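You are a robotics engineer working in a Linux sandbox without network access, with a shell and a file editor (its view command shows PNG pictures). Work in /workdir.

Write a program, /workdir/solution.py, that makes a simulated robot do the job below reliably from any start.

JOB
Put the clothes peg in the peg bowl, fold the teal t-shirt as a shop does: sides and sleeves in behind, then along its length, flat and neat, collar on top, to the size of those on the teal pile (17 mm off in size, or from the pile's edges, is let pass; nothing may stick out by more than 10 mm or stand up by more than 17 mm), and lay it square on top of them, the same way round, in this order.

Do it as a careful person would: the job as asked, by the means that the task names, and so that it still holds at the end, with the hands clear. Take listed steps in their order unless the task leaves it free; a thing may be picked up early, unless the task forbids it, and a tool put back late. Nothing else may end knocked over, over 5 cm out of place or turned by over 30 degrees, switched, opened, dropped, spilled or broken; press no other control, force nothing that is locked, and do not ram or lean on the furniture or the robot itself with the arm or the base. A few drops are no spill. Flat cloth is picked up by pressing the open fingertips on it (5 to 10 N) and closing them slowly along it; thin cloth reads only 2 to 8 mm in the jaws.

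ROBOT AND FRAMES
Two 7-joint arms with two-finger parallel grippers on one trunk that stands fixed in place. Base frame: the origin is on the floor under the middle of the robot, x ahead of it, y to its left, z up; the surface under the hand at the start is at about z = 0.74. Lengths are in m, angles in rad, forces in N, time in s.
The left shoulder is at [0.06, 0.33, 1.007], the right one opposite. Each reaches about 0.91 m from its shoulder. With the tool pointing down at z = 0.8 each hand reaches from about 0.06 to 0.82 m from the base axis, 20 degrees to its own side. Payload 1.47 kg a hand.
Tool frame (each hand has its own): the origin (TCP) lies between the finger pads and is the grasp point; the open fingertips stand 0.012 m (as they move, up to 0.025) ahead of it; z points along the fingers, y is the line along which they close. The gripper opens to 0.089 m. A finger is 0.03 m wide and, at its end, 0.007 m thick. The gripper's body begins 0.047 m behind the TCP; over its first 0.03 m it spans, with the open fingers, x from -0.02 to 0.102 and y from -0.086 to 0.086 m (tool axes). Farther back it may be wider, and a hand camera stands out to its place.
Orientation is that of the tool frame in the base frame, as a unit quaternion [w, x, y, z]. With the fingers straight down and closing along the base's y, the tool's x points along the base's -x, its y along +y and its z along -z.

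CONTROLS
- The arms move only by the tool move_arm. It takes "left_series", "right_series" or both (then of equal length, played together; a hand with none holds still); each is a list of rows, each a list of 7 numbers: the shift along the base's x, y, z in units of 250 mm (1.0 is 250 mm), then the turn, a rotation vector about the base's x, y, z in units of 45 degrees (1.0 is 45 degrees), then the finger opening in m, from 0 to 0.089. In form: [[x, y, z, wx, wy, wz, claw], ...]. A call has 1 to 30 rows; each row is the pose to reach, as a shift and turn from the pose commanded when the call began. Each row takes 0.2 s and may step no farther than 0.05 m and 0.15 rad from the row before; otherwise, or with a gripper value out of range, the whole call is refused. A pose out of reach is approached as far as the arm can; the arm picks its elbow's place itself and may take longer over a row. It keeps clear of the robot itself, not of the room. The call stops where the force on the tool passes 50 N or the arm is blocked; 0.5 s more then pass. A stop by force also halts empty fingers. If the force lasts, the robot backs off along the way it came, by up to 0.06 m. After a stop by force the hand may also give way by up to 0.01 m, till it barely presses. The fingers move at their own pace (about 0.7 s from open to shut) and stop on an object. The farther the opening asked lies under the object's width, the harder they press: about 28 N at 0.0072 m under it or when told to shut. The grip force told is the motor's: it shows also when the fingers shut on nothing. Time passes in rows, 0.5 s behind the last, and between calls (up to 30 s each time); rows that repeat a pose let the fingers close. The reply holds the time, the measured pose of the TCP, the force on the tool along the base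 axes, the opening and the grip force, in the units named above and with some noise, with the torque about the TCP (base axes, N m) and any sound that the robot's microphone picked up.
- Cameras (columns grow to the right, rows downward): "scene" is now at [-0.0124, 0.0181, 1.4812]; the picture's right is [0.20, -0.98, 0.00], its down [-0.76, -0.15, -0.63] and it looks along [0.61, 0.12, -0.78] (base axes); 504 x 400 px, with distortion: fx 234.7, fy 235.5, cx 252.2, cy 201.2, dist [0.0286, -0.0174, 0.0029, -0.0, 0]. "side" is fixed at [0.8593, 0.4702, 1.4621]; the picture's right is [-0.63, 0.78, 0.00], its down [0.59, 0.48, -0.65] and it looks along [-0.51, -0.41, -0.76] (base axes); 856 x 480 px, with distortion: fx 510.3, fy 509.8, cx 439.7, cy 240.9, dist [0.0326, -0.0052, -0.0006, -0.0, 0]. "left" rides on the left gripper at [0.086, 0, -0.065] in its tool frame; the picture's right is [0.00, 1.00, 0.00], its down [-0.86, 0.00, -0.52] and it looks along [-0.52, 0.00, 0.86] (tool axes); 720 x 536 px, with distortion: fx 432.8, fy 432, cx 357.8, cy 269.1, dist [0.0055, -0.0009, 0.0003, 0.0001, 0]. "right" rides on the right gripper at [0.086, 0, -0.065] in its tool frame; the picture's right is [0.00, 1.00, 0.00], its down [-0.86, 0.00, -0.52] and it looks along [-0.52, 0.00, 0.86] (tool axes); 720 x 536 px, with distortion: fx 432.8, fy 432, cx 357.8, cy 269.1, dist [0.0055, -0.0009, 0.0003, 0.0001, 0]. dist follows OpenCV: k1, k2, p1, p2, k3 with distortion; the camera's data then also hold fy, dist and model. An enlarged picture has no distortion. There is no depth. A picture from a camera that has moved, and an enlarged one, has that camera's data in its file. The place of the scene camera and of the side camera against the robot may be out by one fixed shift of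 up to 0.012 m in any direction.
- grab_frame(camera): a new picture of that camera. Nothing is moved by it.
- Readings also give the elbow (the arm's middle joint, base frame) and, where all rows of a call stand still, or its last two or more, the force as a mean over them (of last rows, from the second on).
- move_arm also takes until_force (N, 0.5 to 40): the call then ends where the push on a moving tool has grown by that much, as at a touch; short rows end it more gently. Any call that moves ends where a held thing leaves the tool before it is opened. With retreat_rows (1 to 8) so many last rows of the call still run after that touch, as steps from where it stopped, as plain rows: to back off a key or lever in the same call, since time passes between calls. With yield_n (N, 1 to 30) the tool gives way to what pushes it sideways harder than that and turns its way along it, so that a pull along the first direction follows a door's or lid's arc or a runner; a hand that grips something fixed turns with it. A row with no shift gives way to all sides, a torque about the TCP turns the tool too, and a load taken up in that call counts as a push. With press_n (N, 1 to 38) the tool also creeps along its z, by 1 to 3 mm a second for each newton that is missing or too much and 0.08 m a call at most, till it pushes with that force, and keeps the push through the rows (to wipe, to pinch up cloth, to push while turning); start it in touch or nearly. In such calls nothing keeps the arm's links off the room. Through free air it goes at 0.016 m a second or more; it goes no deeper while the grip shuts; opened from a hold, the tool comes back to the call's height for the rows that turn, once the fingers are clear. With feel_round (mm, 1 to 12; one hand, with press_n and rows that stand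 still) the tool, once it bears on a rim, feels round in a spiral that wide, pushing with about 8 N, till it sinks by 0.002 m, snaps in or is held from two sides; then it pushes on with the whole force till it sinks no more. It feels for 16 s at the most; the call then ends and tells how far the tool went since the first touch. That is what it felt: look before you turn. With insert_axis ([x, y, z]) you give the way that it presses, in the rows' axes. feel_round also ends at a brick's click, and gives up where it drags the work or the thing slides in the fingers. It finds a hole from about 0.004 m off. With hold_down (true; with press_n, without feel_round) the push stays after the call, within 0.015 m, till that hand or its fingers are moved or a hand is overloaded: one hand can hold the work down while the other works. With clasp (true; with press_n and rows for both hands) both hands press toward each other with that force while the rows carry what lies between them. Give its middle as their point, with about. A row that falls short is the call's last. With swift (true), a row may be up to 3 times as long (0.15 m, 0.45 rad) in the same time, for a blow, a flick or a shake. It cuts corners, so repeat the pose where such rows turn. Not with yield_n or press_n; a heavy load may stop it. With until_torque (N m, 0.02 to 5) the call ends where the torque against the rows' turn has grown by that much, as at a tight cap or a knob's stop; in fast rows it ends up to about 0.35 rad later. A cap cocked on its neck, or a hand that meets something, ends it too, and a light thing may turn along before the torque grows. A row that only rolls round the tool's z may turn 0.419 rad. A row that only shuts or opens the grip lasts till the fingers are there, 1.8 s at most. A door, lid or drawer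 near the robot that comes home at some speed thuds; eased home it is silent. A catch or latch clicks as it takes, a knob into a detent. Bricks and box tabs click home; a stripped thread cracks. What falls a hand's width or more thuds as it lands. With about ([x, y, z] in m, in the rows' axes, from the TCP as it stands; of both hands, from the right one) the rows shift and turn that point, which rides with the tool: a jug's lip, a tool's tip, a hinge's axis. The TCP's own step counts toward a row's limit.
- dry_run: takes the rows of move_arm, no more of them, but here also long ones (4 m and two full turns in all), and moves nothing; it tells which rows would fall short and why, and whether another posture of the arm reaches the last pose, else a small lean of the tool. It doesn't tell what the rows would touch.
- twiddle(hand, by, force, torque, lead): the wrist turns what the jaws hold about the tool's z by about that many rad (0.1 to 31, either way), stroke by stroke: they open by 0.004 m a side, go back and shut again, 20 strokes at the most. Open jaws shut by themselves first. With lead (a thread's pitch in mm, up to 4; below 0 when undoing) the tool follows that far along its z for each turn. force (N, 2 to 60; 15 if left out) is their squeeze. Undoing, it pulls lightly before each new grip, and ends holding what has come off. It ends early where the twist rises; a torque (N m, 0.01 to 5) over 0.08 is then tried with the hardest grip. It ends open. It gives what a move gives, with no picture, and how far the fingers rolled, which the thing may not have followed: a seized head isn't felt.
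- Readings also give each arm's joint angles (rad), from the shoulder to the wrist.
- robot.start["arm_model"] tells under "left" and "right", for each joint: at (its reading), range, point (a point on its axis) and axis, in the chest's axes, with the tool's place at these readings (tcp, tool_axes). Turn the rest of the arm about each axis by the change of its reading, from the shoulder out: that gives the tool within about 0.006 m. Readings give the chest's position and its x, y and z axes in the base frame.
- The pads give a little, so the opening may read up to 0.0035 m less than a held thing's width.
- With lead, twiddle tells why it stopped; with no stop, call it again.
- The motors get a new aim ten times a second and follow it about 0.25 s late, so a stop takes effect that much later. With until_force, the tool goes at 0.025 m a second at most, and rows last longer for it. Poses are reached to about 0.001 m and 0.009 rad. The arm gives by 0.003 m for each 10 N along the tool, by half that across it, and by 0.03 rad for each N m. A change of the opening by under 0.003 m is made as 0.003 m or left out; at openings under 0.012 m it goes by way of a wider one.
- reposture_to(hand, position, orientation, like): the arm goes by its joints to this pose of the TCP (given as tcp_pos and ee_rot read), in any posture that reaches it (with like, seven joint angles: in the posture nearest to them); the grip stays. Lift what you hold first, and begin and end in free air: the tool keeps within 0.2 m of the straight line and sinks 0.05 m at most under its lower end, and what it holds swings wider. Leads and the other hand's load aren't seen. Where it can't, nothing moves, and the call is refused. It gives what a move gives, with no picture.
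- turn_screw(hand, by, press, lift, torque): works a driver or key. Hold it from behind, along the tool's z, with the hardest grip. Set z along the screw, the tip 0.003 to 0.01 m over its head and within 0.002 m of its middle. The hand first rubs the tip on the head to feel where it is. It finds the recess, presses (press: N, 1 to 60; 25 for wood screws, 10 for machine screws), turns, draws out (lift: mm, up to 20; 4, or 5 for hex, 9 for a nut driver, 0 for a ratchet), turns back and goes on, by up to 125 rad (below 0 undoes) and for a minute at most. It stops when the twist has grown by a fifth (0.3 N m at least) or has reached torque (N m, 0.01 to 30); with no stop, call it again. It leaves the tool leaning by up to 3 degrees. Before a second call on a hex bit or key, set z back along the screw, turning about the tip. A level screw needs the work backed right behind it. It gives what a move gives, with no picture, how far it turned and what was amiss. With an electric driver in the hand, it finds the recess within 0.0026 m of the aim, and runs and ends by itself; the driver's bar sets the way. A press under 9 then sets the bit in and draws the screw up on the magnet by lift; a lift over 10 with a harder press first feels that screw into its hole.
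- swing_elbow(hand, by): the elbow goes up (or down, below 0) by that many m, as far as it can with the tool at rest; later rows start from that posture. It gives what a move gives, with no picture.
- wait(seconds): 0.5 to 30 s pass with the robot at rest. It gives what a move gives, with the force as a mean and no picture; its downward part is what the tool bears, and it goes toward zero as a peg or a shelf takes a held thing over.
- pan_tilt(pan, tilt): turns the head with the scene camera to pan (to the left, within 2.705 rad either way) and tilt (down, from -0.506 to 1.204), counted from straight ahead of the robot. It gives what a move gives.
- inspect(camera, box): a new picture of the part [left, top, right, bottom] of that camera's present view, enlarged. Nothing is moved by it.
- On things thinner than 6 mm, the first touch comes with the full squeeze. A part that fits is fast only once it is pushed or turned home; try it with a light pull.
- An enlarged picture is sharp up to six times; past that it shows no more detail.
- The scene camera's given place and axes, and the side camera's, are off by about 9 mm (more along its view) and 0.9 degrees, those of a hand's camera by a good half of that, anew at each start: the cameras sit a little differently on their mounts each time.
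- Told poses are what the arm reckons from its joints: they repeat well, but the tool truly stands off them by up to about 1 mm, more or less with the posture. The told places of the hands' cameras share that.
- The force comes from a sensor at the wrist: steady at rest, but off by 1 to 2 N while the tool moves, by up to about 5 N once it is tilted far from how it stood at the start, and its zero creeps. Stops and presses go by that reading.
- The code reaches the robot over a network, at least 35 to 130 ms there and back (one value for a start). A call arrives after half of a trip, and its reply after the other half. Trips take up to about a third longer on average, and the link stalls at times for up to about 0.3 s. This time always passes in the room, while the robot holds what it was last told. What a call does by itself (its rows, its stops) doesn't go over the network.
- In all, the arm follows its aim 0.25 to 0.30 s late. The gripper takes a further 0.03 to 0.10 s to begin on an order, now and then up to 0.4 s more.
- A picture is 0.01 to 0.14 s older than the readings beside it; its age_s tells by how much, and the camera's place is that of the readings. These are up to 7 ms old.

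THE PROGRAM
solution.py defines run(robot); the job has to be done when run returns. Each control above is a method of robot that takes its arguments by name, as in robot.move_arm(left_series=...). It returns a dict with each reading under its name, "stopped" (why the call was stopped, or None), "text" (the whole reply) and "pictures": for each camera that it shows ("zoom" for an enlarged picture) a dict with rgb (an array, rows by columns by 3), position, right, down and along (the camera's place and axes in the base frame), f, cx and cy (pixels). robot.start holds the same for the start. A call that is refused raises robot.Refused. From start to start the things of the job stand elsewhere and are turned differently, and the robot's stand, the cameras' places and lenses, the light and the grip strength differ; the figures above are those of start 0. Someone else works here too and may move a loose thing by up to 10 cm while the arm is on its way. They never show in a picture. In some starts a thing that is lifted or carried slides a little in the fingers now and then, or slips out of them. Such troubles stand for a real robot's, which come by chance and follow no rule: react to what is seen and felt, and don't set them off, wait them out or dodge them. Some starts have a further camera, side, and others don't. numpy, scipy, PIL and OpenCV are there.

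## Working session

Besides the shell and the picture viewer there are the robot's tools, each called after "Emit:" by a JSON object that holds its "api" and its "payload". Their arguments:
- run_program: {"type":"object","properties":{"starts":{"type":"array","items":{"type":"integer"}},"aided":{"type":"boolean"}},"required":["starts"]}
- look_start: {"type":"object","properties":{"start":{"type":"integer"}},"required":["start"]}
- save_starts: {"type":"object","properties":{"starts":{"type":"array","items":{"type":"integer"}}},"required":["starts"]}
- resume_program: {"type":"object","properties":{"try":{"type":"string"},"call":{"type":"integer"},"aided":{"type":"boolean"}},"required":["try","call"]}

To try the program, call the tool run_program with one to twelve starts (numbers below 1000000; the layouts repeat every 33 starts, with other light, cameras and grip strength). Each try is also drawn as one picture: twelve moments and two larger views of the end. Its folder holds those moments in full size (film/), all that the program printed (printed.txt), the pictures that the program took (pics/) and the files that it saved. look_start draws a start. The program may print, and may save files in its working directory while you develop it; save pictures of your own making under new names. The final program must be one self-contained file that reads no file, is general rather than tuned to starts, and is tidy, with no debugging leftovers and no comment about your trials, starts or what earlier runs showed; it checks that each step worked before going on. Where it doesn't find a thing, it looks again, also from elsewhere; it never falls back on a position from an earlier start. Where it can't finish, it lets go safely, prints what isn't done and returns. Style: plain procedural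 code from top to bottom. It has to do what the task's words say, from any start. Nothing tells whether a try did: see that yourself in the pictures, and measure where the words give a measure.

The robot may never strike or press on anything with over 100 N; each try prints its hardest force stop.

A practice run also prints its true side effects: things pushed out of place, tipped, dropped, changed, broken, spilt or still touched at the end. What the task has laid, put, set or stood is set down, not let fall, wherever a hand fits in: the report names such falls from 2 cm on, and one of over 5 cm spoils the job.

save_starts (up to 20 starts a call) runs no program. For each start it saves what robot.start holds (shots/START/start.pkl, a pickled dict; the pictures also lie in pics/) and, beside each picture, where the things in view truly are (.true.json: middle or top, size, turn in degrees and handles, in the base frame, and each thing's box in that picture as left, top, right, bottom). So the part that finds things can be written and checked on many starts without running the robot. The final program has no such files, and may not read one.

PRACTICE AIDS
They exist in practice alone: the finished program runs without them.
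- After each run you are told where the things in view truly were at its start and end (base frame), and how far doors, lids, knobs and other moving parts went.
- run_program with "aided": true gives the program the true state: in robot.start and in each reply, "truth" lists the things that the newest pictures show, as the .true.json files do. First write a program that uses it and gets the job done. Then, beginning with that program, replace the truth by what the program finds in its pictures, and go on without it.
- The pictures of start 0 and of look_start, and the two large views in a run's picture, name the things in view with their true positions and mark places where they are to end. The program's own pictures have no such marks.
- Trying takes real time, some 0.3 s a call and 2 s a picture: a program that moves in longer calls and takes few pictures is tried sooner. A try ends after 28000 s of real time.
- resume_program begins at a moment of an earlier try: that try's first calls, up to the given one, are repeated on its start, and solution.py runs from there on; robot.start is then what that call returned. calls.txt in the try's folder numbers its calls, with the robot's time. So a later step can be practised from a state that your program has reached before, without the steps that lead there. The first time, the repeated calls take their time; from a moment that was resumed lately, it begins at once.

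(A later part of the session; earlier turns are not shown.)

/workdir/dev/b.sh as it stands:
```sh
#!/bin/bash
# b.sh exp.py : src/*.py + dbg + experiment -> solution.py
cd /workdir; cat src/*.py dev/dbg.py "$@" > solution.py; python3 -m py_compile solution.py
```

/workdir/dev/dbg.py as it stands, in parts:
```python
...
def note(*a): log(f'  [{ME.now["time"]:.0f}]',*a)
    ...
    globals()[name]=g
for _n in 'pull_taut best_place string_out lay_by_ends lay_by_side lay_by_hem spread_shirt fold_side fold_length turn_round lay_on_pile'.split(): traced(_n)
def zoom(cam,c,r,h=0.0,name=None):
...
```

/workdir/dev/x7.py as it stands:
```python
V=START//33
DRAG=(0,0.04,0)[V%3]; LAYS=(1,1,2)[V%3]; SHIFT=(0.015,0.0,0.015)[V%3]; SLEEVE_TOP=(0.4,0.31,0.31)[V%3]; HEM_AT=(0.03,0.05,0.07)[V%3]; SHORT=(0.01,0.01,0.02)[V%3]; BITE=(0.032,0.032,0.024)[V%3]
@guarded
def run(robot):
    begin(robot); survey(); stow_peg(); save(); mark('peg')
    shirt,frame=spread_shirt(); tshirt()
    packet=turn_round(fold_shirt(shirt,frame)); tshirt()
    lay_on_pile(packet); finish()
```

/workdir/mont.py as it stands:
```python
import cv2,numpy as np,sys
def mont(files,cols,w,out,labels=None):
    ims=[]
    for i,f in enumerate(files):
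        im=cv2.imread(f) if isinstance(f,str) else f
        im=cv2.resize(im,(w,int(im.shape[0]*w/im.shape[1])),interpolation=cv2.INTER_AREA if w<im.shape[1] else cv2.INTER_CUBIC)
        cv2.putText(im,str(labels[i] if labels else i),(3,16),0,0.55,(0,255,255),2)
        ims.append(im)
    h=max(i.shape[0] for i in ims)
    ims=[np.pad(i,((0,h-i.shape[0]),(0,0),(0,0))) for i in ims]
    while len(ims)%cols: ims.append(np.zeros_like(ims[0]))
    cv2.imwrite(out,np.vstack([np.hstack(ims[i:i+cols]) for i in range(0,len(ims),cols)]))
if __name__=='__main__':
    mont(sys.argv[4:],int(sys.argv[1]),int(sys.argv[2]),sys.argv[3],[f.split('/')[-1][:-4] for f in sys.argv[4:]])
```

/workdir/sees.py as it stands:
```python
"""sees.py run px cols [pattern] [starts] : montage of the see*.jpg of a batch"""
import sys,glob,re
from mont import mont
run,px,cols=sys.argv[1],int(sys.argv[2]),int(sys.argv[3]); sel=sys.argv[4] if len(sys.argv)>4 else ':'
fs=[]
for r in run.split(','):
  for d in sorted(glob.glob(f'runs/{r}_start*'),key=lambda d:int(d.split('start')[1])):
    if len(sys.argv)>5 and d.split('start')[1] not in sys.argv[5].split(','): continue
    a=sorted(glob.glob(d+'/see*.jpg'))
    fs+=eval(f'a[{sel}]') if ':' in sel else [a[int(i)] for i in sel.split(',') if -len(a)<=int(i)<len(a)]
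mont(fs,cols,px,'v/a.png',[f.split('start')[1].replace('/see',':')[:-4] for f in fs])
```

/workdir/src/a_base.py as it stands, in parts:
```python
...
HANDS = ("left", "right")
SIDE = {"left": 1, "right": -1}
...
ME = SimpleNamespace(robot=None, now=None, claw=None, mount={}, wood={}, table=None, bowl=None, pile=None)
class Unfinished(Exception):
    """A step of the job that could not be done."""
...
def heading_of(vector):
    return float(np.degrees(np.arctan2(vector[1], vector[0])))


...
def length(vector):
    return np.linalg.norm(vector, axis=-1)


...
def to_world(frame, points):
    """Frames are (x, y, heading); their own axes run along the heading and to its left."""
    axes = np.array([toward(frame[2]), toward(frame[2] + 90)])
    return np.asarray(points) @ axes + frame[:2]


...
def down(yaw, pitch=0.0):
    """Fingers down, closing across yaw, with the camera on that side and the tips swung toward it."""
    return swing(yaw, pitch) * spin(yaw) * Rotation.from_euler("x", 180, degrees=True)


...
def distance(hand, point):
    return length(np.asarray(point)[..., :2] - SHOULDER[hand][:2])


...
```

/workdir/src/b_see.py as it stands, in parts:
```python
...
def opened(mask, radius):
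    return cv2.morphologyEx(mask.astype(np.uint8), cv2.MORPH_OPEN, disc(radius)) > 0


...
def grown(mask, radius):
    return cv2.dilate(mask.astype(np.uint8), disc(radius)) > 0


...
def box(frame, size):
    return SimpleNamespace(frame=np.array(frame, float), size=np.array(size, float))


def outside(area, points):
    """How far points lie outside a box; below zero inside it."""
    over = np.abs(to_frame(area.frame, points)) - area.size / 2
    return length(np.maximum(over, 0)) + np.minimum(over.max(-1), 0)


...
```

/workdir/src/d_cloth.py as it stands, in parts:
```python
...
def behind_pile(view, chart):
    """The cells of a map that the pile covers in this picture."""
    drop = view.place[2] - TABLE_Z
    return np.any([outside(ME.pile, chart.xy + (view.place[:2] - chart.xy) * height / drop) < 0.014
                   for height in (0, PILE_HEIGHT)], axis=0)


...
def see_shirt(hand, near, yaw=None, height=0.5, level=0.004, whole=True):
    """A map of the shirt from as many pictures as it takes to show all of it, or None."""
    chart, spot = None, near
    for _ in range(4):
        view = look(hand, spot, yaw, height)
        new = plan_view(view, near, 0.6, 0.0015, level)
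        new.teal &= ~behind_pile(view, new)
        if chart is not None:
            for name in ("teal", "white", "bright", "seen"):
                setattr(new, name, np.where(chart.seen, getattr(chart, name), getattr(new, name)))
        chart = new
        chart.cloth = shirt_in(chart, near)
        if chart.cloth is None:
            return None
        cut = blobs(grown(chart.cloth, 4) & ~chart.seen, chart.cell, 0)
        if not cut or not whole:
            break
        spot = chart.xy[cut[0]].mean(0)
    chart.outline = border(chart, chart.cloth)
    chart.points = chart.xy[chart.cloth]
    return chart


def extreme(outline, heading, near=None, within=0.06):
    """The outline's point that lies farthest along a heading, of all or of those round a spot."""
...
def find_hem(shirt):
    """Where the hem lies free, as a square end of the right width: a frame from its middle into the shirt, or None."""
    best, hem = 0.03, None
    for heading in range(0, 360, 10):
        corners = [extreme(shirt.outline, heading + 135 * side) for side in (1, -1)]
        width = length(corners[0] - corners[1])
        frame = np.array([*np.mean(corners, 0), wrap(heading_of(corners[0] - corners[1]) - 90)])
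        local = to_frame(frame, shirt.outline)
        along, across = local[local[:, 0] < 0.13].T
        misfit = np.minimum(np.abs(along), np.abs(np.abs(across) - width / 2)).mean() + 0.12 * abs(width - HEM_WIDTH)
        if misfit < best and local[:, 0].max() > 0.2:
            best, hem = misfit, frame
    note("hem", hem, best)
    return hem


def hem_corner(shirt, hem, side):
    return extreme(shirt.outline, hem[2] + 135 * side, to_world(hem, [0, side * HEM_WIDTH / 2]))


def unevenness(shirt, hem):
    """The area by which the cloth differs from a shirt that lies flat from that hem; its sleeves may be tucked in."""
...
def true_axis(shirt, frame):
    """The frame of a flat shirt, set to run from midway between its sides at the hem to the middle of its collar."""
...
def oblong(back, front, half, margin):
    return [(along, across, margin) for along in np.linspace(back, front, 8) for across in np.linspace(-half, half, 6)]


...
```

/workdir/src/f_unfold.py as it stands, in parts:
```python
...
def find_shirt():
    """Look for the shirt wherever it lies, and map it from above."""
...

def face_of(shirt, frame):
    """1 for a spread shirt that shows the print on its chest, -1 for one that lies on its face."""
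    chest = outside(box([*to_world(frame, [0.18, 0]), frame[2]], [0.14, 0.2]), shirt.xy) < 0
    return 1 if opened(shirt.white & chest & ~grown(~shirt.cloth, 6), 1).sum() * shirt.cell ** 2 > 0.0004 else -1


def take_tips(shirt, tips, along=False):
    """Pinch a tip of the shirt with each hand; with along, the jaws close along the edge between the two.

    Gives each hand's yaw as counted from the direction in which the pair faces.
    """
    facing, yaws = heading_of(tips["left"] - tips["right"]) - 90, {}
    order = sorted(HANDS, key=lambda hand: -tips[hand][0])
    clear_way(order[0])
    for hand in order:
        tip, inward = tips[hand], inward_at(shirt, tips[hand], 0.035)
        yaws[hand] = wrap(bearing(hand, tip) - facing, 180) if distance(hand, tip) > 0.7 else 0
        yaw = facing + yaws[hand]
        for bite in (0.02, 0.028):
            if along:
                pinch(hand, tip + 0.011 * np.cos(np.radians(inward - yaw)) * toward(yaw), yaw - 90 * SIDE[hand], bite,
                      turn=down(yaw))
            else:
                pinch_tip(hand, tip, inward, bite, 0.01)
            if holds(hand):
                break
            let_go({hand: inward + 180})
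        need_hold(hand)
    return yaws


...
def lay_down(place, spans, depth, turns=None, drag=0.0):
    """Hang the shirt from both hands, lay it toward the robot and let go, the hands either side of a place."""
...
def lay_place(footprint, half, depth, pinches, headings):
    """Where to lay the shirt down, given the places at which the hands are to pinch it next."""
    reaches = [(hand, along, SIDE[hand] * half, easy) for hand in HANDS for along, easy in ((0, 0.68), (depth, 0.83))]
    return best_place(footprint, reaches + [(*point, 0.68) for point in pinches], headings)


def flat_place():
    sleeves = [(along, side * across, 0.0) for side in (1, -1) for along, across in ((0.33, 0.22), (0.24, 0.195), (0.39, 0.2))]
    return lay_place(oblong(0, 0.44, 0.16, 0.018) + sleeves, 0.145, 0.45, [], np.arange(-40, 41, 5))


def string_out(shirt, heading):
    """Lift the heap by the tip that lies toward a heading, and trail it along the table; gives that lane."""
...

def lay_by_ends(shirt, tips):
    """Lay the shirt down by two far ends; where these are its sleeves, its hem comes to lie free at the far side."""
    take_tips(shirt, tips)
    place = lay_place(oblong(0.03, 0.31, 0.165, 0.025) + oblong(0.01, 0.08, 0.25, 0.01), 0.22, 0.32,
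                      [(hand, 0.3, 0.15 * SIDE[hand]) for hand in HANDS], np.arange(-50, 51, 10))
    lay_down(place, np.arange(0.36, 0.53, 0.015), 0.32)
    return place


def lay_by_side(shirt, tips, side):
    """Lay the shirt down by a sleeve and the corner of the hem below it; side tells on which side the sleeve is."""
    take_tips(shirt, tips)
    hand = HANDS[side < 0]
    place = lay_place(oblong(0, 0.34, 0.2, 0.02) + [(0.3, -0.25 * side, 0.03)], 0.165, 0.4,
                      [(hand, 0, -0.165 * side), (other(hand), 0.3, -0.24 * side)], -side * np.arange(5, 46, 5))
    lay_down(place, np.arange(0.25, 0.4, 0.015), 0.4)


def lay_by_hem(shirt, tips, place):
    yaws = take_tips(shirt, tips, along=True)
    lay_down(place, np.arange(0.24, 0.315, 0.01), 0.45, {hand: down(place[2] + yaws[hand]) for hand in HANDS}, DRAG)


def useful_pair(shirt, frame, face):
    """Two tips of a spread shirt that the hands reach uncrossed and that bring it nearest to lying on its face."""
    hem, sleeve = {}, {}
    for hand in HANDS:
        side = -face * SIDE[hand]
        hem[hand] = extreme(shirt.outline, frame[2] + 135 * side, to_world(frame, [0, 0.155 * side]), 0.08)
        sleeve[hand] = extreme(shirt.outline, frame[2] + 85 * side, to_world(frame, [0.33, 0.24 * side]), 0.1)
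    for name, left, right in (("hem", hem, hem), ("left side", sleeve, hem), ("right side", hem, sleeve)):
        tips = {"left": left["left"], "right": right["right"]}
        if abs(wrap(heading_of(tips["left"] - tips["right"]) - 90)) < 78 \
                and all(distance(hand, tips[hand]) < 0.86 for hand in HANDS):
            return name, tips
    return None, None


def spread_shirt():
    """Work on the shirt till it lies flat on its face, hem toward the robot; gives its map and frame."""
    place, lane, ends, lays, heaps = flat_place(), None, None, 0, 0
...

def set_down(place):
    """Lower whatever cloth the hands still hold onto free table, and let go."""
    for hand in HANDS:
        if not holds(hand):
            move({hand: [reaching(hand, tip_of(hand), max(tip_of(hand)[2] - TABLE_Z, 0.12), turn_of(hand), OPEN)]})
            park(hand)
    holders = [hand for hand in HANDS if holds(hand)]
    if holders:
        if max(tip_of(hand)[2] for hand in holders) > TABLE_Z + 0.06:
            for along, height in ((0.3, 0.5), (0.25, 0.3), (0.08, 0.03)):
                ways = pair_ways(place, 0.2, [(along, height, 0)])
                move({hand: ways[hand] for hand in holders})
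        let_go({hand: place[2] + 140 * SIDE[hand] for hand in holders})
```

View /workdir/v/a.png

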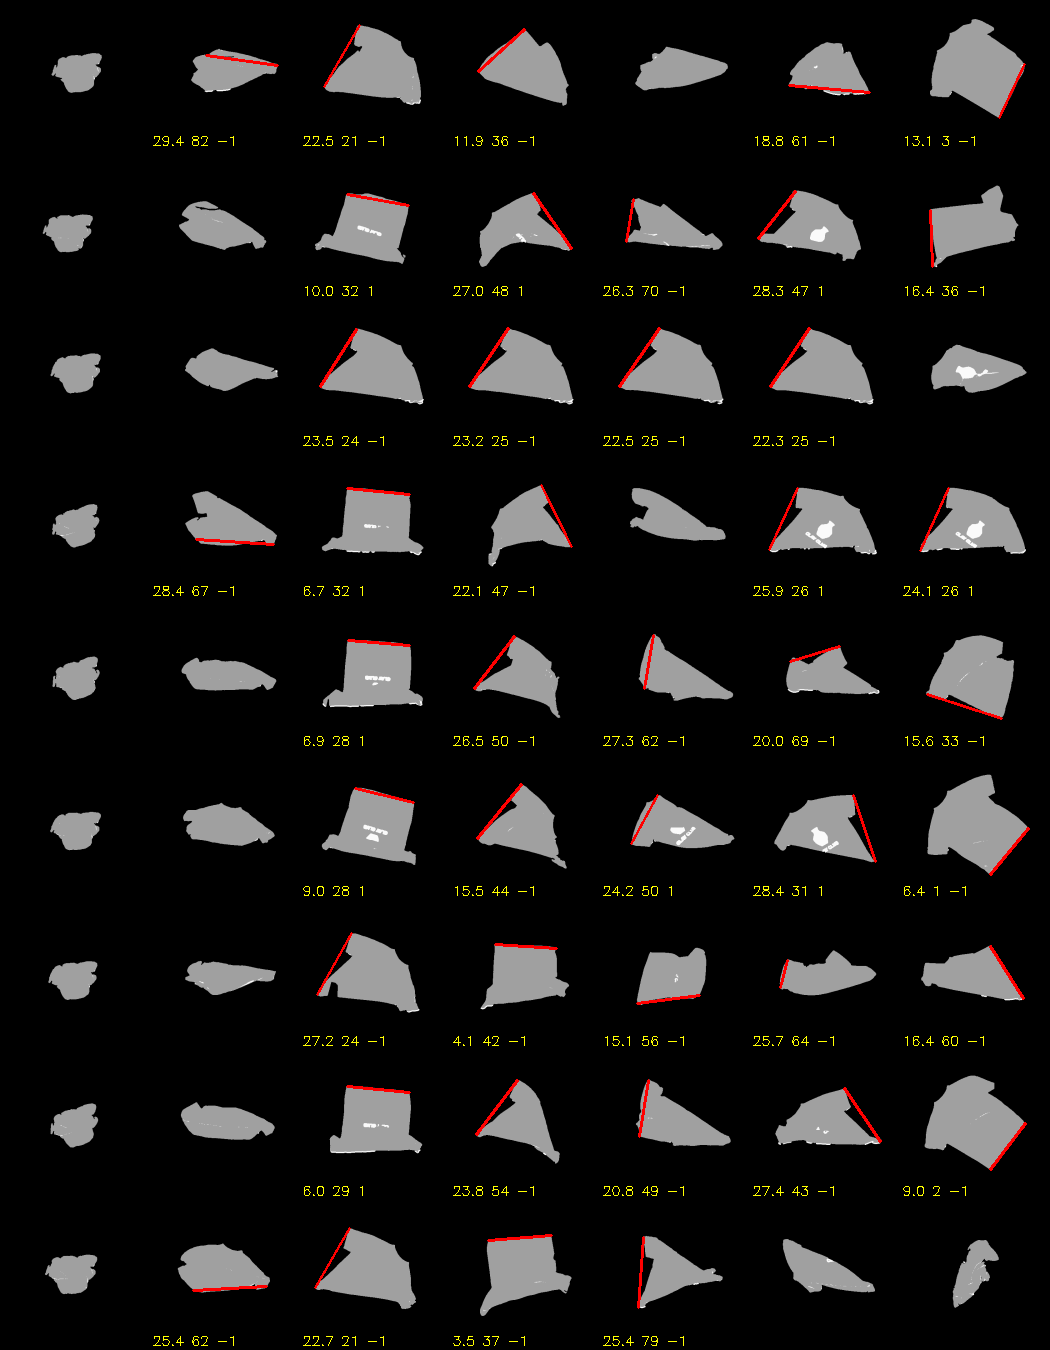

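```bash
cd /workdir; python3 - <<'E'
p='src/d_cloth.py'; s=open(p).read()
s=s.replace("best, hem = 0.03, None","best, hem = 0.014, None")
s=s.replace("""        new.teal &= ~behind_pile(view, new)
""","""        new.teal &= ~behind_pile(view, new)
        new.white &= outside(ME.table, new.xy) < -0.012
""")
open(p,'w').write(s)
p='src/f_unfold.py'; s=open(p).read()
i=s.index('def lay_by_ends'); j=s.index('def set_down')
s=s[:i]+'''def lay_by_ends(shirt, tips):
    """Lay the shirt down by two far ends; where these are its sleeves, its hem comes to lie free at the far side."""
    take_tips(shirt, tips)
    fingers = oblong(0.045, 0.12, 0.25, 0.04)
    place = lay_place(oblong(0.03, 0.31, 0.165, 0.025) + fingers, 0.22, 0.32,
                      [(hand, 0.3, 0.15 * SIDE[hand]) for hand in HANDS], np.arange(-50, 51, 10))
    lay_down(place, np.arange(0.36, 0.53, 0.015), 0.32)
    return place


def lay_by_hem(shirt, tips, place):
    yaws = take_tips(shirt, tips, along=True)
    lay_down(place, np.arange(0.24, 0.315, 0.01), 0.45, {hand: down(place[2] + yaws[hand]) for hand in HANDS}, DRAG)


def uncrossed(first, second):
    """Two tips shared out to the hands, or None where the arms would not reach them side by side."""
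    tips = dict(zip(HANDS, sorted((first, second), key=lambda tip: -tip[1])))
    handy = abs(heading_of(tips["left"] - tips["right"]) - 90) < 68
    return tips if handy and all(distance(hand, tips[hand]) < 0.87 for hand in HANDS) else None


def farthest_tips(shirt, laid):
    """Of a shirt that was laid by its ends: the tip that hung lowest, and the end that is farther from it."""
    deep = extreme(shirt.outline, laid[2])
    return deep, max((extreme(shirt.outline, laid[2] + 110 * side) for side in (1, -1)), key=lambda end: length(end - deep))


def spread_shirt():
    """Work on the shirt till it lies flat on its face, hem toward the robot; gives its map and frame.

    The heap is strung out, laid by its two ends till the hem lies free, and then laid by the hem.
    """
    place, step, laid, repeats, heaps = flat_place(), None, None, 0, 0
    for _ in range(8):
        shirt, last, tips = find_shirt(), step, None
        hem = None if last == "string" else find_hem(shirt)
        face_up = last == "hem" and hem is not None and shows_print(shirt, hem)
        note("spread", last, repeats, face_up, None if hem is None else unevenness(shirt, hem))
        if last == "string":
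            step, tips = "ends", {hand: extreme(shirt.outline, laid[2] + 90 + 90 * SIDE[hand]) for hand in HANDS}
        elif last == "hem" and hem is not None and not face_up and repeats >= LAYS \\
                and unevenness(shirt, hem) < 0.003 * repeats:
            return shirt, true_axis(shirt, hem)
        elif hem is not None and not face_up:
            step, tips = "hem", uncrossed(hem_corner(shirt, hem, 1), hem_corner(shirt, hem, -1))
        elif last == "ends":
            step, tips = "ends", uncrossed(*farthest_tips(shirt, laid))
        repeats = repeats + 1 if step == last else 1
        try:
            if tips is None or repeats > 3:
                heaps = 0 if last == "hem" else heaps
                step, laid = "string", string_out(shirt, hem[2] + 75 if face_up else -40 + 137 * heaps)
                heaps += 1
            elif step == "ends":
                laid = lay_by_ends(shirt, tips)
            else:
                lay_by_hem(shirt, tips, place)
        except Slipped:
            step = None
            set_down(place)
    raise Unfinished("the shirt could not be spread flat")


'''+s[j:]
i=s.index('def face_of'); j=s.index('def take_tips')
s=s[:i]+'''def shows_print(shirt, hem):
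    chest = outside(box([*to_world(hem, [0.22, 0]), hem[2]], [0.2, 0.2]), shirt.xy) < 0
    return opened(shirt.white & chest & ~grown(~shirt.cloth, 6), 2).sum() * shirt.cell ** 2 > 0.001


'''+s[j:]
open(p,'w').write(s)
E
sed -i 's/ lay_by_side / /' dev/dbg.py; dev/b.sh dev/x7.py
```

```text
(no output)
```

Emit:
{"api": "run_program", "payload": {"starts": [4,37,70,0,33,66,17,50,83], "aided": true}}

```text
start 4: the program ran to its end; ended at 406 s after 227 calls; force stops 0; side effects: none; picture: runs/049_start4/film.png
truly, at the start (base frame, m): clothes peg middle [0.471, 0.173, 0.746], turned -159.0 degrees; peg bowl middle [0.399, -0.182, 0.763], turned -86.0 degrees; teal t-shirt middle [0.593, 0.288, 0.766], its own corners (two of the hem, then the upper outer ends) [[0.611, 0.282, 0.741], [0.574, 0.338, 0.741], [0.551, 0.373, 0.745], [0.662, 0.217, 0.741]], the middle of its top edge [0.587, 0.402, 0.741], 24% lying open; folded teal t-shirt middle [0.628, -0.036, 0.771], turned -83.0 degrees; folded teal t-shirt middle [0.64, -0.027, 0.75], turned -86.0 degrees
truly, at the end (base frame, m): clothes peg middle [0.398, -0.178, 0.752], turned 123.0 degrees; peg bowl middle [0.399, -0.182, 0.763], turned -86.0 degrees; teal t-shirt middle [0.399, 0.267, 0.747], its own corners (two of the hem, then the upper outer ends) [[0.589, 0.122, 0.744], [0.574, 0.41, 0.75], [0.317, 0.49, 0.741], [0.303, 0.035, 0.761]], the middle of its top edge [0.396, 0.267, 0.746], 68% lying open; folded teal t-shirt middle [0.628, -0.036, 0.771], turned -83.0 degrees; folded teal t-shirt middle [0.64, -0.027, 0.75], turned -86.0 degrees

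start 37: the program ran to its end; ended at 420 s after 240 calls; force stops 1, the hardest at 50 N; side effects: none; picture: runs/049_start37/film.png
truly, at the start (base frame, m): clothes peg middle [0.471, 0.173, 0.746], turned -159.0 degrees; peg bowl middle [0.399, -0.182, 0.763], turned -86.0 degrees; teal t-shirt middle [0.593, 0.288, 0.766], its own corners (two of the hem, then the upper outer ends) [[0.611, 0.282, 0.741], [0.574, 0.338, 0.741], [0.551, 0.373, 0.745], [0.662, 0.217, 0.741]], the middle of its top edge [0.587, 0.402, 0.741], 24% lying open; folded teal t-shirt middle [0.628, -0.036, 0.771], turned -83.0 degrees; folded teal t-shirt middle [0.64, -0.027, 0.75], turned -86.0 degrees
truly, at the end (base frame, m): clothes peg middle [0.397, -0.178, 0.752], turned 123.0 degrees; peg bowl middle [0.399, -0.182, 0.763], turned -86.0 degrees; teal t-shirt middle [0.443, 0.311, 0.759], its own corners (two of the hem, then the upper outer ends) [[0.513, 0.352, 0.746], [0.437, 0.492, 0.742], [0.503, 0.474, 0.741], [0.418, 0.064, 0.751]], the middle of its top edge [0.452, 0.267, 0.742], 32% lying open; folded teal t-shirt middle [0.635, 0.027, 0.771], turned -89.0 degrees; folded teal t-shirt middle [0.645, -0.016, 0.75], turned -88.0 degrees

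start 70: the program ran to its end; ended at 411 s after 232 calls; force stops 2, the hardest at 50 N; side effects: smock pile was pushed out of place; picture: runs/049_start70/film.png
truly, at the start (base frame, m): clothes peg middle [0.471, 0.173, 0.746], turned -159.0 degrees; peg bowl middle [0.399, -0.183, 0.763], turned -86.0 degrees; teal t-shirt middle [0.593, 0.287, 0.766], its own corners (two of the hem, then the upper outer ends) [[0.611, 0.281, 0.741], [0.574, 0.337, 0.741], [0.551, 0.372, 0.745], [0.662, 0.217, 0.741]], the middle of its top edge [0.587, 0.402, 0.741], 24% lying open; folded teal t-shirt middle [0.628, -0.036, 0.771], turned -83.0 degrees; folded teal t-shirt middle [0.64, -0.027, 0.75], turned -86.0 degrees
truly, at the end (base frame, m): clothes peg middle [0.398, -0.179, 0.752], turned 124.0 degrees; peg bowl middle [0.399, -0.183, 0.763], turned -86.0 degrees; teal t-shirt middle [0.486, 0.307, 0.75], its own corners (two of the hem, then the upper outer ends) [[0.656, 0.498, 0.742], [0.44, 0.401, 0.742], [0.379, 0.078, 0.745], [0.455, 0.486, 0.752]], the middle of its top edge [0.499, 0.233, 0.76], 43% lying open; folded teal t-shirt middle [0.618, 0.031, 0.771], turned -90.0 degrees; folded teal t-shirt middle [0.631, 0.037, 0.75], turned -86.0 degrees

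start 0: the program ran to its end; ended at 407 s after 223 calls; force stops 0; side effects: none; picture: runs/049_start0/film.png
truly, at the start (base frame, m): clothes peg middle [0.443, 0.144, 0.746], turned 89.0 degrees; peg bowl middle [0.478, -0.068, 0.763], turned 86.0 degrees; teal t-shirt middle [0.709, 0.25, 0.766], its own corners (two of the hem, then the upper outer ends) [[0.725, 0.241, 0.741], [0.7, 0.303, 0.741], [0.684, 0.342, 0.745], [0.763, 0.167, 0.741]], the middle of its top edge [0.726, 0.364, 0.741], 24% lying open; folded teal t-shirt middle [0.713, -0.104, 0.771], turned -70.0 degrees; folded teal t-shirt middle [0.721, -0.095, 0.75], turned -72.0 degrees
truly, at the end (base frame, m): clothes peg middle [0.476, -0.066, 0.752], turned 136.0 degrees; peg bowl middle [0.478, -0.068, 0.763], turned 86.0 degrees; teal t-shirt middle [0.538, 0.257, 0.745], its own corners (two of the hem, then the upper outer ends) [[0.579, 0.307, 0.76], [0.497, 0.523, 0.742], [0.76, 0.331, 0.741], [0.393, 0.07, 0.754]], the middle of its top edge [0.635, 0.108, 0.743], 76% lying open; folded teal t-shirt middle [0.713, -0.104, 0.771], turned -70.0 degrees; folded teal t-shirt middle [0.721, -0.095, 0.75], turned -72.0 degrees

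start 33: the program ran to its end; ended at 385 s after 222 calls; force stops 0; side effects: smock is still touched; picture: runs/049_start33/film.png
truly, at the start (base frame, m): clothes peg middle [0.443, 0.144, 0.746], turned 89.0 degrees; peg bowl middle [0.478, -0.068, 0.763], turned 86.0 degrees; teal t-shirt middle [0.709, 0.25, 0.766], its own corners (two of the hem, then the upper outer ends) [[0.725, 0.241, 0.741], [0.7, 0.303, 0.741], [0.684, 0.342, 0.745], [0.763, 0.168, 0.741]], the middle of its top edge [0.726, 0.364, 0.741], 24% lying open; folded teal t-shirt middle [0.713, -0.103, 0.771], turned -70.0 degrees; folded teal t-shirt middle [0.721, -0.094, 0.75], turned -72.0 degrees
truly, at the end (base frame, m): clothes peg middle [0.475, -0.067, 0.752], turned 136.0 degrees; peg bowl middle [0.478, -0.068, 0.763], turned 86.0 degrees; teal t-shirt middle [0.657, 0.176, 0.75], its own corners (two of the hem, then the upper outer ends) [[0.45, 0.14, 0.751], [0.486, 0.206, 0.753], [0.698, 0.175, 0.779], [0.748, 0.207, 0.761]], the middle of its top edge [0.851, 0.169, 0.742], 48% lying open; folded teal t-shirt middle [0.722, -0.099, 0.75], turned -72.0 degrees; folded teal t-shirt middle [0.715, -0.11, 0.771], turned -70.0 degrees

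start 66: the program ran to its end; ended at 405 s after 225 calls; force stops 0; side effects: none; picture: runs/049_start66/film.png
truly, at the start (base frame, m): clothes peg middle [0.443, 0.144, 0.746], turned 89.0 degrees; peg bowl middle [0.478, -0.068, 0.763], turned 86.0 degrees; teal t-shirt middle [0.709, 0.25, 0.766], its own corners (two of the hem, then the upper outer ends) [[0.725, 0.241, 0.741], [0.7, 0.303, 0.741], [0.684, 0.342, 0.745], [0.763, 0.167, 0.741]], the middle of its top edge [0.726, 0.364, 0.741], 24% lying open
truly, at the end (base frame, m): clothes peg middle [0.478, -0.063, 0.752], turned 136.0 degrees; peg bowl middle [0.478, -0.068, 0.763], turned 86.0 degrees; teal t-shirt middle [0.522, 0.292, 0.753], its own corners (two of the hem, then the upper outer ends) [[0.551, 0.021, 0.753], [0.506, 0.244, 0.747], [0.513, 0.496, 0.75], [0.63, 0.346, 0.744]], the middle of its top edge [0.588, 0.423, 0.753], 43% lying open; folded teal t-shirt middle [0.713, -0.104, 0.771], turned -70.0 degrees; folded teal t-shirt middle [0.721, -0.095, 0.75], turned -72.0 degrees

start 17: the program ran to its end; ended at 456 s after 253 calls; force stops 0; side effects: none; picture: runs/049_start17/film.png
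truly, at the start (base frame, m): clothes peg middle [0.338, 0.175, 0.746], turned -139.0 degrees; peg bowl middle [0.344, -0.081, 0.763], turned -94.0 degrees; teal t-shirt middle [0.571, 0.261, 0.766], its own corners (two of the hem, then the upper outer ends) [[0.587, 0.251, 0.741], [0.565, 0.314, 0.741], [0.551, 0.354, 0.745], [0.62, 0.175, 0.741]], the middle of its top edge [0.594, 0.373, 0.741], 23% lying open; folded teal t-shirt middle [0.625, -0.022, 0.771], turned -103.0 degrees; folded teal t-shirt middle [0.634, -0.023, 0.75], turned -106.0 degrees
truly, at the end (base frame, m): clothes peg middle [0.341, -0.083, 0.752], turned -139.0 degrees; peg bowl middle [0.344, -0.081, 0.763], turned -94.0 degrees; teal t-shirt middle [0.361, 0.328, 0.751], its own corners (two of the hem, then the upper outer ends) [[0.504, 0.348, 0.749], [0.344, 0.582, 0.742], [0.379, 0.297, 0.767], [0.263, 0.106, 0.745]], the middle of its top edge [0.414, 0.186, 0.742], 45% lying open; folded teal t-shirt middle [0.625, -0.024, 0.771], turned -102.0 degrees; folded teal t-shirt middle [0.635, -0.025, 0.75], turned -105.0 degrees

start 50: the program ran to its end; ended at 464 s after 256 calls; force stops 0; side effects: none; picture: runs/049_start50/film.png
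truly, at the start (base frame, m): clothes peg middle [0.338, 0.175, 0.746], turned -139.0 degrees; peg bowl middle [0.344, -0.081, 0.763], turned -94.0 degrees; teal t-shirt middle [0.571, 0.261, 0.766], its own corners (two of the hem, then the upper outer ends) [[0.587, 0.251, 0.741], [0.565, 0.314, 0.741], [0.551, 0.354, 0.745], [0.62, 0.175, 0.741]], the middle of its top edge [0.594, 0.373, 0.741], 23% lying open; folded teal t-shirt middle [0.625, -0.022, 0.771], turned -103.0 degrees; folded teal t-shirt middle [0.634, -0.023, 0.75], turned -106.0 degrees
truly, at the end (base frame, m): clothes peg middle [0.342, -0.082, 0.752], turned -139.0 degrees; peg bowl middle [0.344, -0.081, 0.763], turned -94.0 degrees; teal t-shirt middle [0.395, 0.302, 0.75], its own corners (two of the hem, then the upper outer ends) [[0.364, 0.534, 0.746], [0.571, 0.44, 0.742], [0.478, 0.142, 0.742], [0.449, 0.239, 0.764]], the middle of its top edge [0.249, 0.174, 0.754], 59% lying open; folded teal t-shirt middle [0.625, -0.022, 0.771], turned -103.0 degrees

start 83: the program ran to its end; ended at 442 s after 248 calls; force stops 0; side effects: none; picture: runs/049_start83/film.png
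truly, at the start (base frame, m): clothes peg middle [0.338, 0.175, 0.746], turned -139.0 degrees; peg bowl middle [0.344, -0.081, 0.763], turned -94.0 degrees; teal t-shirt middle [0.571, 0.261, 0.766], its own corners (two of the hem, then the upper outer ends) [[0.587, 0.251, 0.741], [0.565, 0.314, 0.741], [0.551, 0.354, 0.745], [0.62, 0.175, 0.741]], the middle of its top edge [0.594, 0.373, 0.741], 23% lying open; folded teal t-shirt middle [0.625, -0.022, 0.771], turned -103.0 degrees; folded teal t-shirt middle [0.634, -0.023, 0.75], turned -106.0 degrees
truly, at the end (base frame, m): clothes peg middle [0.34, -0.082, 0.752], turned -138.0 degrees; peg bowl middle [0.344, -0.081, 0.763], turned -94.0 degrees; teal t-shirt middle [0.42, 0.201, 0.754], its own corners (two of the hem, then the upper outer ends) [[0.394, 0.312, 0.765], [0.378, 0.182, 0.758], [0.381, 0.224, 0.744], [0.574, 0.266, 0.747]], the middle of its top edge [0.338, 0.276, 0.742], 33% lying open; folded teal t-shirt middle [0.626, -0.028, 0.771], turned -101.0 degrees; folded teal t-shirt middle [0.635, -0.029, 0.75], turned -103.0 degrees
```

```bash
cd /workdir; for s in 4 37 70 0 33 66 17 50 83; do echo "== $s"; grep -E "spread |!!|SLIP|CRASH|pull_taut" runs/049_start$s/log.txt | cut -c1-190 | sed 's/pull_taut t=[0-9.]* real=[0-9]*/span/' | tr '\n' ';' | cut -c1-900; echo; done; python3 sees.py 049 200 8 ":8"
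```

```text
== 4
  [81] spread None 0 False None;  [111] spread string 1 False None;SLIPPED in lay_by_ends l[0.515, 0.459, 0.854] w0.0299 r[0.22, -0.6, 1.01] w0.0887;  [138] spread None 1 False None;  [169] spread string 2 False None;span 0.49;  [224] spread ends 1 False None;span 0.43;  [276] spread ends 2 False 0.0221;span 0.275;  [333] spread hem 1 True 0.0117;  [368] spread string 2 False None;span 0.445;CRASH Traceback (most recent call last):;    raise Unfinished("the shirt could not be spread flat");<run_path>.Unfinished: the shirt could not be spread flat;

== 37
  [82] spread None 0 False None;  [112] spread string 1 False None;span 0.445;  [161] spread ends 1 False 0.0292;[566s sim 180.0] !! move_arm stopped in row 3 (right hand): the held thing left the tool; l [0.602, 0.35, 0.744] F[-0.1, 0.1, 1.0] w0.0029 | r [0.581, 0.081, 0.762] F[-0.1, 1.8, 3.3] w0.0319;[587s sim 183.6] !! move_arm stopped in row 4 (right hand): the force on the tool passed  l [0.602, 0.35, 0.744] F[-0.1, 0.1, 0.9] w0.0029 | r [0.574, 0.08, 0.777] F[-1.0, -0.7, 4.0] w0.0401;SLIPPED in lay_by_hem l[0.602, 0.35, 0.744] w0.0029 r[0.585, 0.086, 0.887] w0.03;  [206] spread None 1 False None;  [236] spread string 2 False None;span 0.49;  [288] spread ends 1 False None;span 0.445;  [342] spread ends 2 False 0.031;span 0.285;  [396] spread hem 1 True 0.0092;CRASH Traceback (most recent call last):;    raise Unfinished("the shirt could not be spread flat");<run_path>.Unfinished: t

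== 70
  [83] spread None 0 False None;  [112] spread string 1 False None;span 0.445;  [165] spread ends 1 False 0.0297;[575s sim 187.1] !! move_arm stopped in row 4 (right hand): the force on the tool passed  l [0.606, 0.335, 0.746] F[0.1, 0.7, 0.6] w0.0036 | r [0.578, 0.08, 0.777] F[-0.9, -0.1, 4.0] w0.0403;SLIPPED in lay_by_hem l[0.606, 0.335, 0.746] w0.0036 r[0.589, 0.085, 0.886] w0.03;  [212] spread None 1 False 0.0269;  [242] spread string 1 False None;span 0.49;  [293] spread ends 1 False None;span 0.415;  [342] spread ends 2 False 0.0261;[1404s sim 359.8] !! move_arm stopped in row 7 (right hand): the held thing left the tool; l [0.635, 0.396, 0.744] F[0.2, 0.4, 0.2] w0.0031 | r [0.603, 0.125, 0.757] F[-0.3, -1.0, 2.3] w0.02;[1434s sim 364.6] !! move_arm stopped in row 4 (right hand): the force on the tool passed  l [0.635, 0.396, 0.744] F[0.4, -0.1, 0.2] w0.0031 | r [0.606, 0.118, 0.77

== 0
  [71] spread None 0 False None;  [100] spread string 1 False None;span 0.445;  [159] spread ends 1 False None;SLIPPED in lay_by_ends l[0.661, 0.434, 1.112] w0.0038 r[0.598, 0.08, 1.109] w0.0003;  [201] spread None 2 False None;  [228] spread string 3 False None;span 0.46;  [284] spread ends 1 False 0.0278;span 0.265;  [334] spread hem 1 True 0.0104;  [364] spread string 2 False None;span 0.445;CRASH Traceback (most recent call last):;    raise Unfinished("the shirt could not be spread flat");<run_path>.Unfinished: the shirt could not be spread flat;

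== 33
  [75] spread None 0 False None;  [105] spread string 1 False None;span 0.46;  [163] spread ends 1 False None;span 0.46;  [222] spread ends 2 False 0.0288;span 0.295;  [272] spread hem 1 False 0.0005;SLIPPED in fold_length l[0.463, 0.245, 0.747] w0.0012 r[0.451, 0.147, 0.752] w0.0048;CRASH un;

== 66
  [76] spread None 0 False None;  [106] spread string 1 False None;span 0.43;  [160] spread ends 1 False None;span 0.46;  [214] spread ends 2 False 0.0279;[841s sim 236.9] !! move_arm stopped in row 6 (right hand): the held thing left the tool; l [0.718, 0.356, 1.128] F[-0.5, -0.5, -1.1] w0.0031 | r [0.654, 0.123, 1.129] F[-0.2, -1.0, 0.3] w0.;SLIPPED in lay_by_hem l[0.718, 0.356, 1.128] w0.0031 r[0.654, 0.123, 1.129] w0.0008;  [255] spread None 1 False None;  [282] spread string 2 False None;span 0.4;  [332] spread ends 1 False 0.0386;span 0.295;  [383] spread hem 1 True 0.0262;CRASH Traceback (most recent call last):;    raise Unfinished("the shirt could not be spread flat");<run_path>.Unfinished: the shirt could not be spread flat;

== 17
  [74] spread None 0 False None;  [105] spread string 1 False None;span 0.445;  [162] spread ends 1 False 0.0279;span 0.295;  [220] spread hem 1 False 0.0103;span 0.265;  [273] spread hem 2 False 0.0142;span 0.265;[1169s sim 312.0] !! move_arm stopped in row 7 (left hand): the arm was blocked (arm near  l [0.418, 0.584, 0.824] F[0.0, -0.1, 0.5] w0.0297 | r [0.308, 0.32, 0.832] F[-0.3, 0.3, 1.4] w0.029;  [328] spread hem 3 False 0.0125;  [359] spread string 4 False None;span 0.445;  [411] spread ends 1 False None;span 0.49;CRASH Traceback (most recent call last):;    raise Unfinished("the shirt could not be spread flat");<run_path>.Unfinished: the shirt could not be spread flat;

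== 50
  [85] spread None 0 False None;  [119] spread string 1 False None;span 0.46;  [175] spread ends 1 False 0.0325;span 0.275;  [232] spread hem 1 False 0.012;span 0.275;  [288] spread hem 2 False 0.0132;span 0.265;  [345] spread hem 3 False 0.013;  [373] spread string 4 False None;span 0.445;  [426] spread ends 1 False None;span 0.415;CRASH Traceback (most recent call last):;    raise Unfinished("the shirt could not be spread flat");<run_path>.Unfinished: the shirt could not be spread flat;

== 83
  [78] spread None 0 False None;  [108] spread string 1 False None;span 0.475;  [160] spread ends 1 False 0.0286;span 0.305;  [215] spread hem 1 False 0.0042;span 0.305;  [270] spread hem 2 False 0.0015;[1361s sim 399.1] !! move_arm None l [0.698, 0.224, 0.772] F[-0.1, 0.4, -0.1] w0.0023 | r [0.631, 0.15, 0.782] F[0.2, 0.1, -0.1] w0.004 ['right hand out of reach, approached as far as the ar;[1370s sim 400.9] !! move_arm None l [0.705, 0.218, 0.782] F[0.3, 0.0, 0.0] w0.0353 | r [0.635, 0.145, 0.787] F[0.1, 0.3, 0.0] w0.0353 ['right hand out of reach, approached as far as the arm;SLIPPED in lay_on_pile l[0.221, 0.6, 1.011] w0.0887 r[0.477, 0.099, 0.755] w0.0;CRASH t recent call last):;
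```

View /workdir/v/a.png

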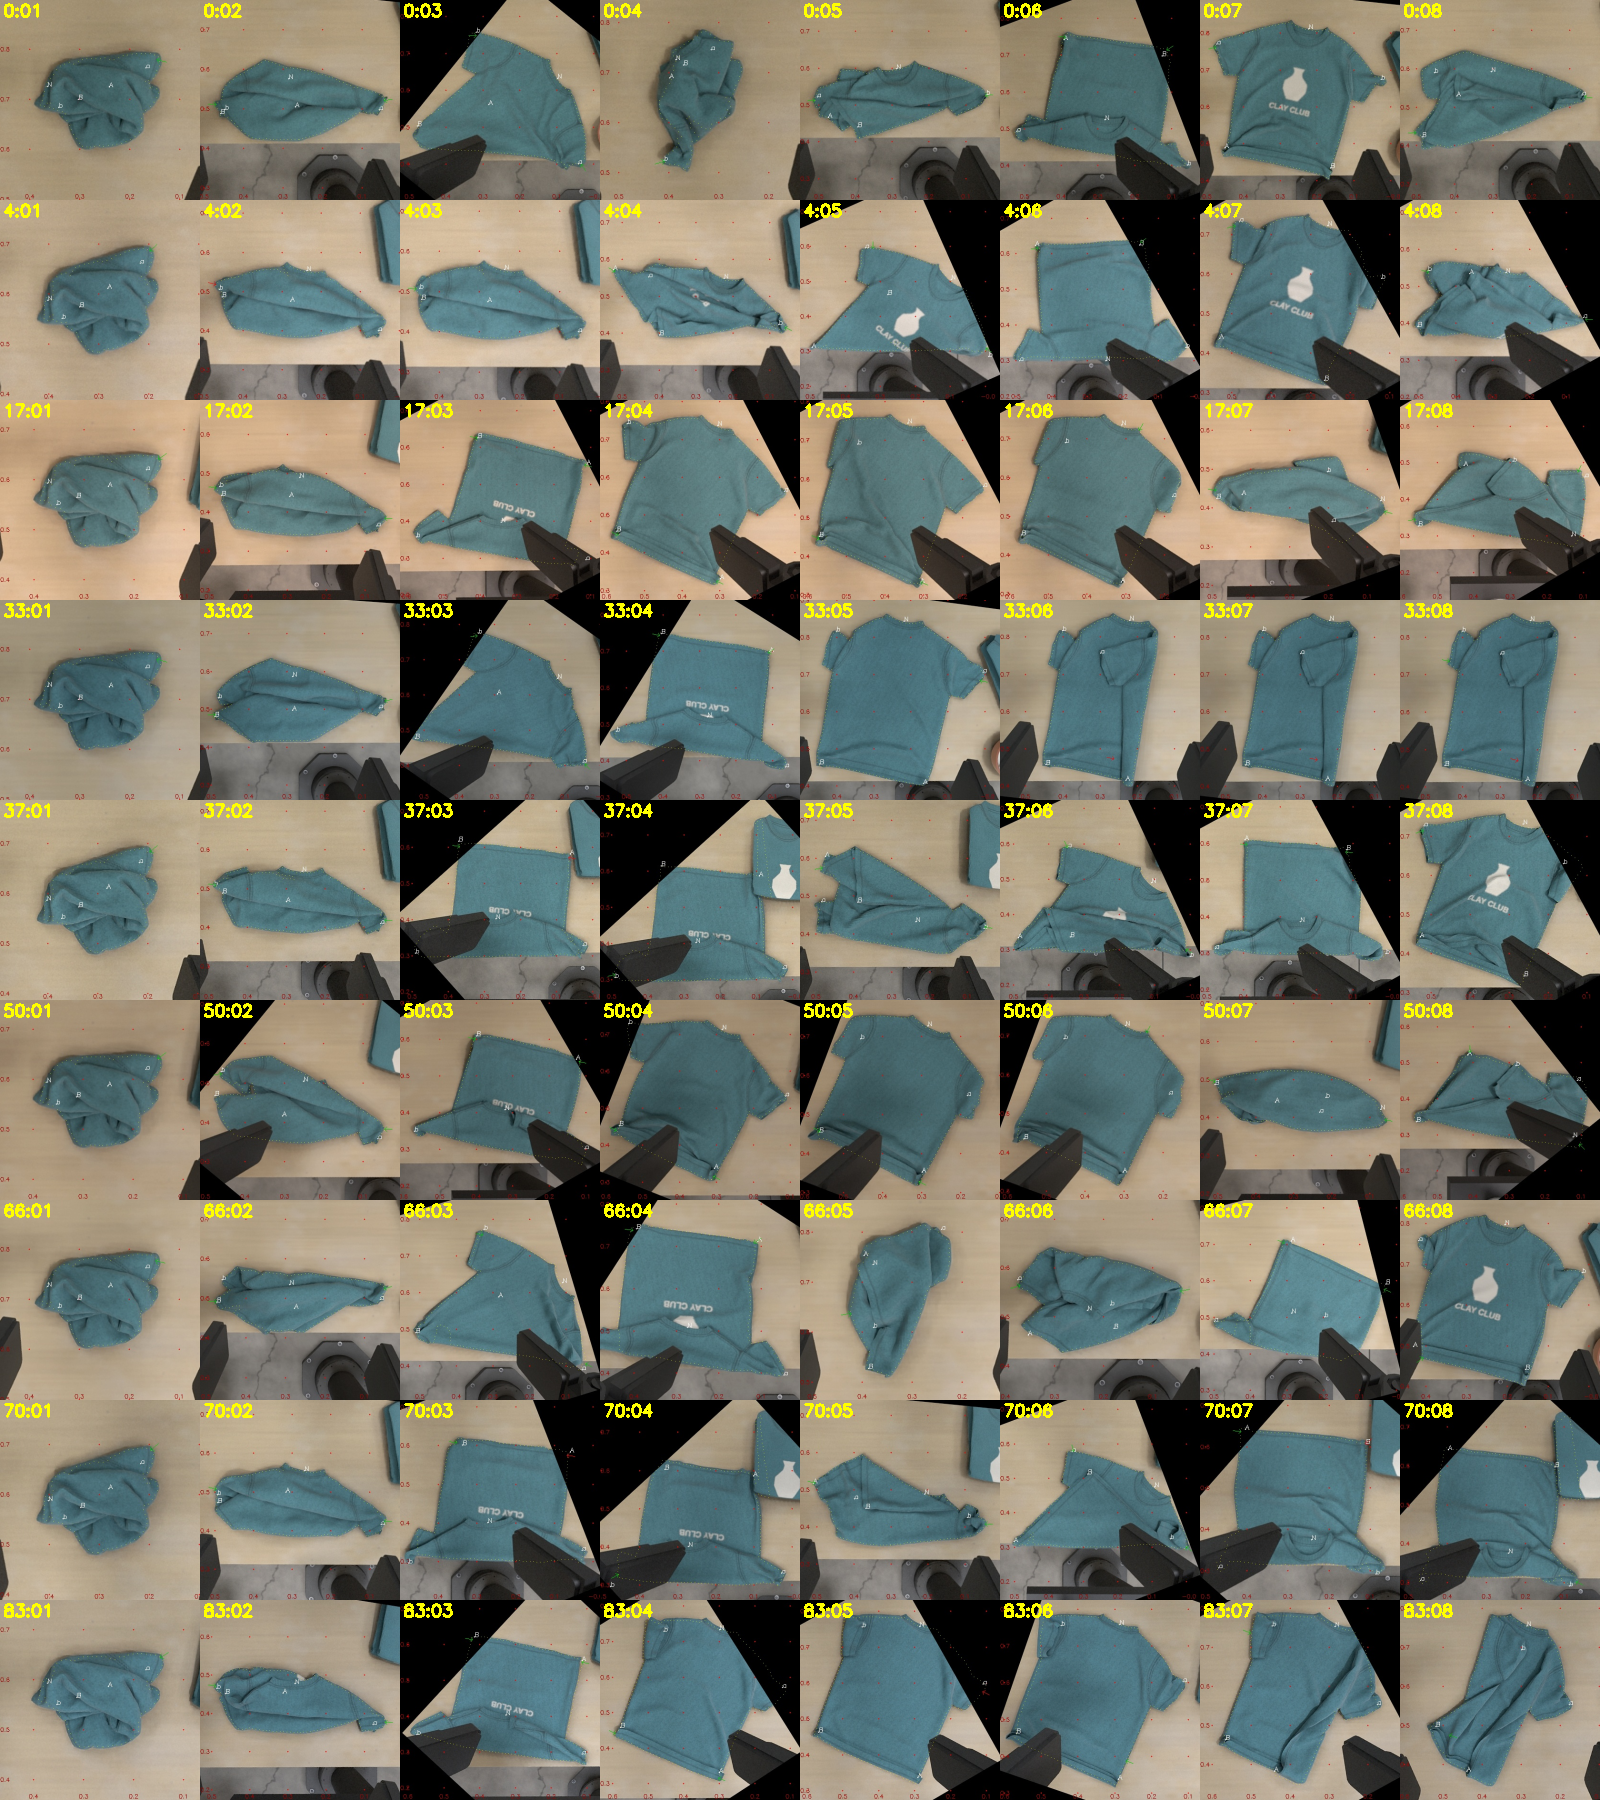

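```bash
cd /workdir
python3 - <<'E'
from mont import mont
L=[(17,3),(17,4),(17,5),(50,3),(50,4),(50,5),(33,4),(33,5),(83,3),(83,4),(0,6),(0,7)]
mont([f'runs/049_start{s}/see{k:02d}.jpg' for s,k in L],4,420,'v/a.png',[f'{s}:{k}' for s,k in L])
E
for s in 17 50 33 83; do echo == $s; grep -E "pinch|pull_taut" runs/049_start$s/log.txt | sed -n 4,12p | cut -c1-120; done
```

```text
== 17
  pinch r [0.385, 0.05] 91 -> [0.385, 0.068, 0.744] F 5.3 w 0.0032
pull_taut t=140.8 real=431 0.445
  pinch l [0.625, 0.407] -104 -> [0.622, 0.391, 0.744] F 4.4 w 0.0032
  pinch r [0.552, 0.117] 76 -> [0.557, 0.134, 0.746] F 0.6 w 0.0027
pull_taut t=191.8 real=640 0.295
  pinch l [0.446, 0.568] -115 -> [0.44, 0.553, 0.746] F 4.0 w 0.0065
  pinch r [0.325, 0.309] 65 -> [0.333, 0.327, 0.746] F 5.7 w 0.0041
pull_taut t=247.1 real=849 0.265
  pinch l [0.446, 0.57] -113 -> [0.439, 0.555, 0.745] F 3.5 w 0.0051
== 50
pull_taut t=149.4 real=388 0.46
  pinch l [0.601, 0.401] -102 -> [0.599, 0.385, 0.743] F 4.6 w 0.0031
  pinch r [0.539, 0.12] 78 -> [0.543, 0.137, 0.743] F 4.9 w 0.0031
pull_taut t=202.2 real=588 0.275
  pinch l [0.44, 0.572] -115 -> [0.433, 0.557, 0.744] F 4.4 w 0.0031
  pinch r [0.315, 0.31] 65 -> [0.323, 0.327, 0.745] F 5.2 w 0.0041
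pull_taut t=259.0 real=814 0.275
  pinch l [0.456, 0.559] -117 -> [0.45, 0.544, 0.746] F 3.7 w 0.0048
  pinch r [0.328, 0.307] 63 -> [0.337, 0.324, 0.745] F 5.7 w 0.0048
== 33
pull_taut t=137.9 real=393 0.46
  pinch l [0.767, 0.348] -89 -> [0.769, 0.331, 0.743] F 4.8 w 0.004
  pinch r [0.404, 0.044] 44 -> [0.417, 0.057, 0.743] F 5.1 w 0.0027
pull_taut t=195.3 real=638 0.46
  pinch l [0.743, 0.409] -101 -> [0.741, 0.393, 0.743] F 5.0 w 0.0027
  pinch r [0.695, 0.112] 125 -> [0.687, 0.126, 0.747] F 4.2 w 0.0024
pull_taut t=249.8 real=854 0.295
  pinch l [0.684, 0.014] 78 -> [0.688, 0.031, 0.75] F 0.0 w 0.0016
  pinch l [0.473, 0.263] 258 -> [0.47, 0.247, 0.749] F -0.1 w 0.0
== 83
pull_taut t=136.1 real=362 0.475
  pinch l [0.614, 0.42] -102 -> [0.611, 0.403, 0.743] F 5.0 w 0.0023
  pinch r [0.551, 0.115] 78 -> [0.553, 0.132, 0.749] F -0.3 w 0.002
pull_taut t=189.8 real=570 0.305
  pinch l [0.442, 0.592] -113 -> [0.436, 0.576, 0.745] F 4.1 w 0.0029
  pinch r [0.317, 0.303] 67 -> [0.324, 0.32, 0.745] F 5.6 w 0.0029
pull_taut t=244.6 real=792 0.305
  pinch l [0.576, 0.11] 65 -> [0.584, 0.127, 0.75] F -0.2 w 0.0
  pinch l [0.576, 0.11] 65 -> [0.583, 0.127, 0.751] F -0.2 w 0.0
```

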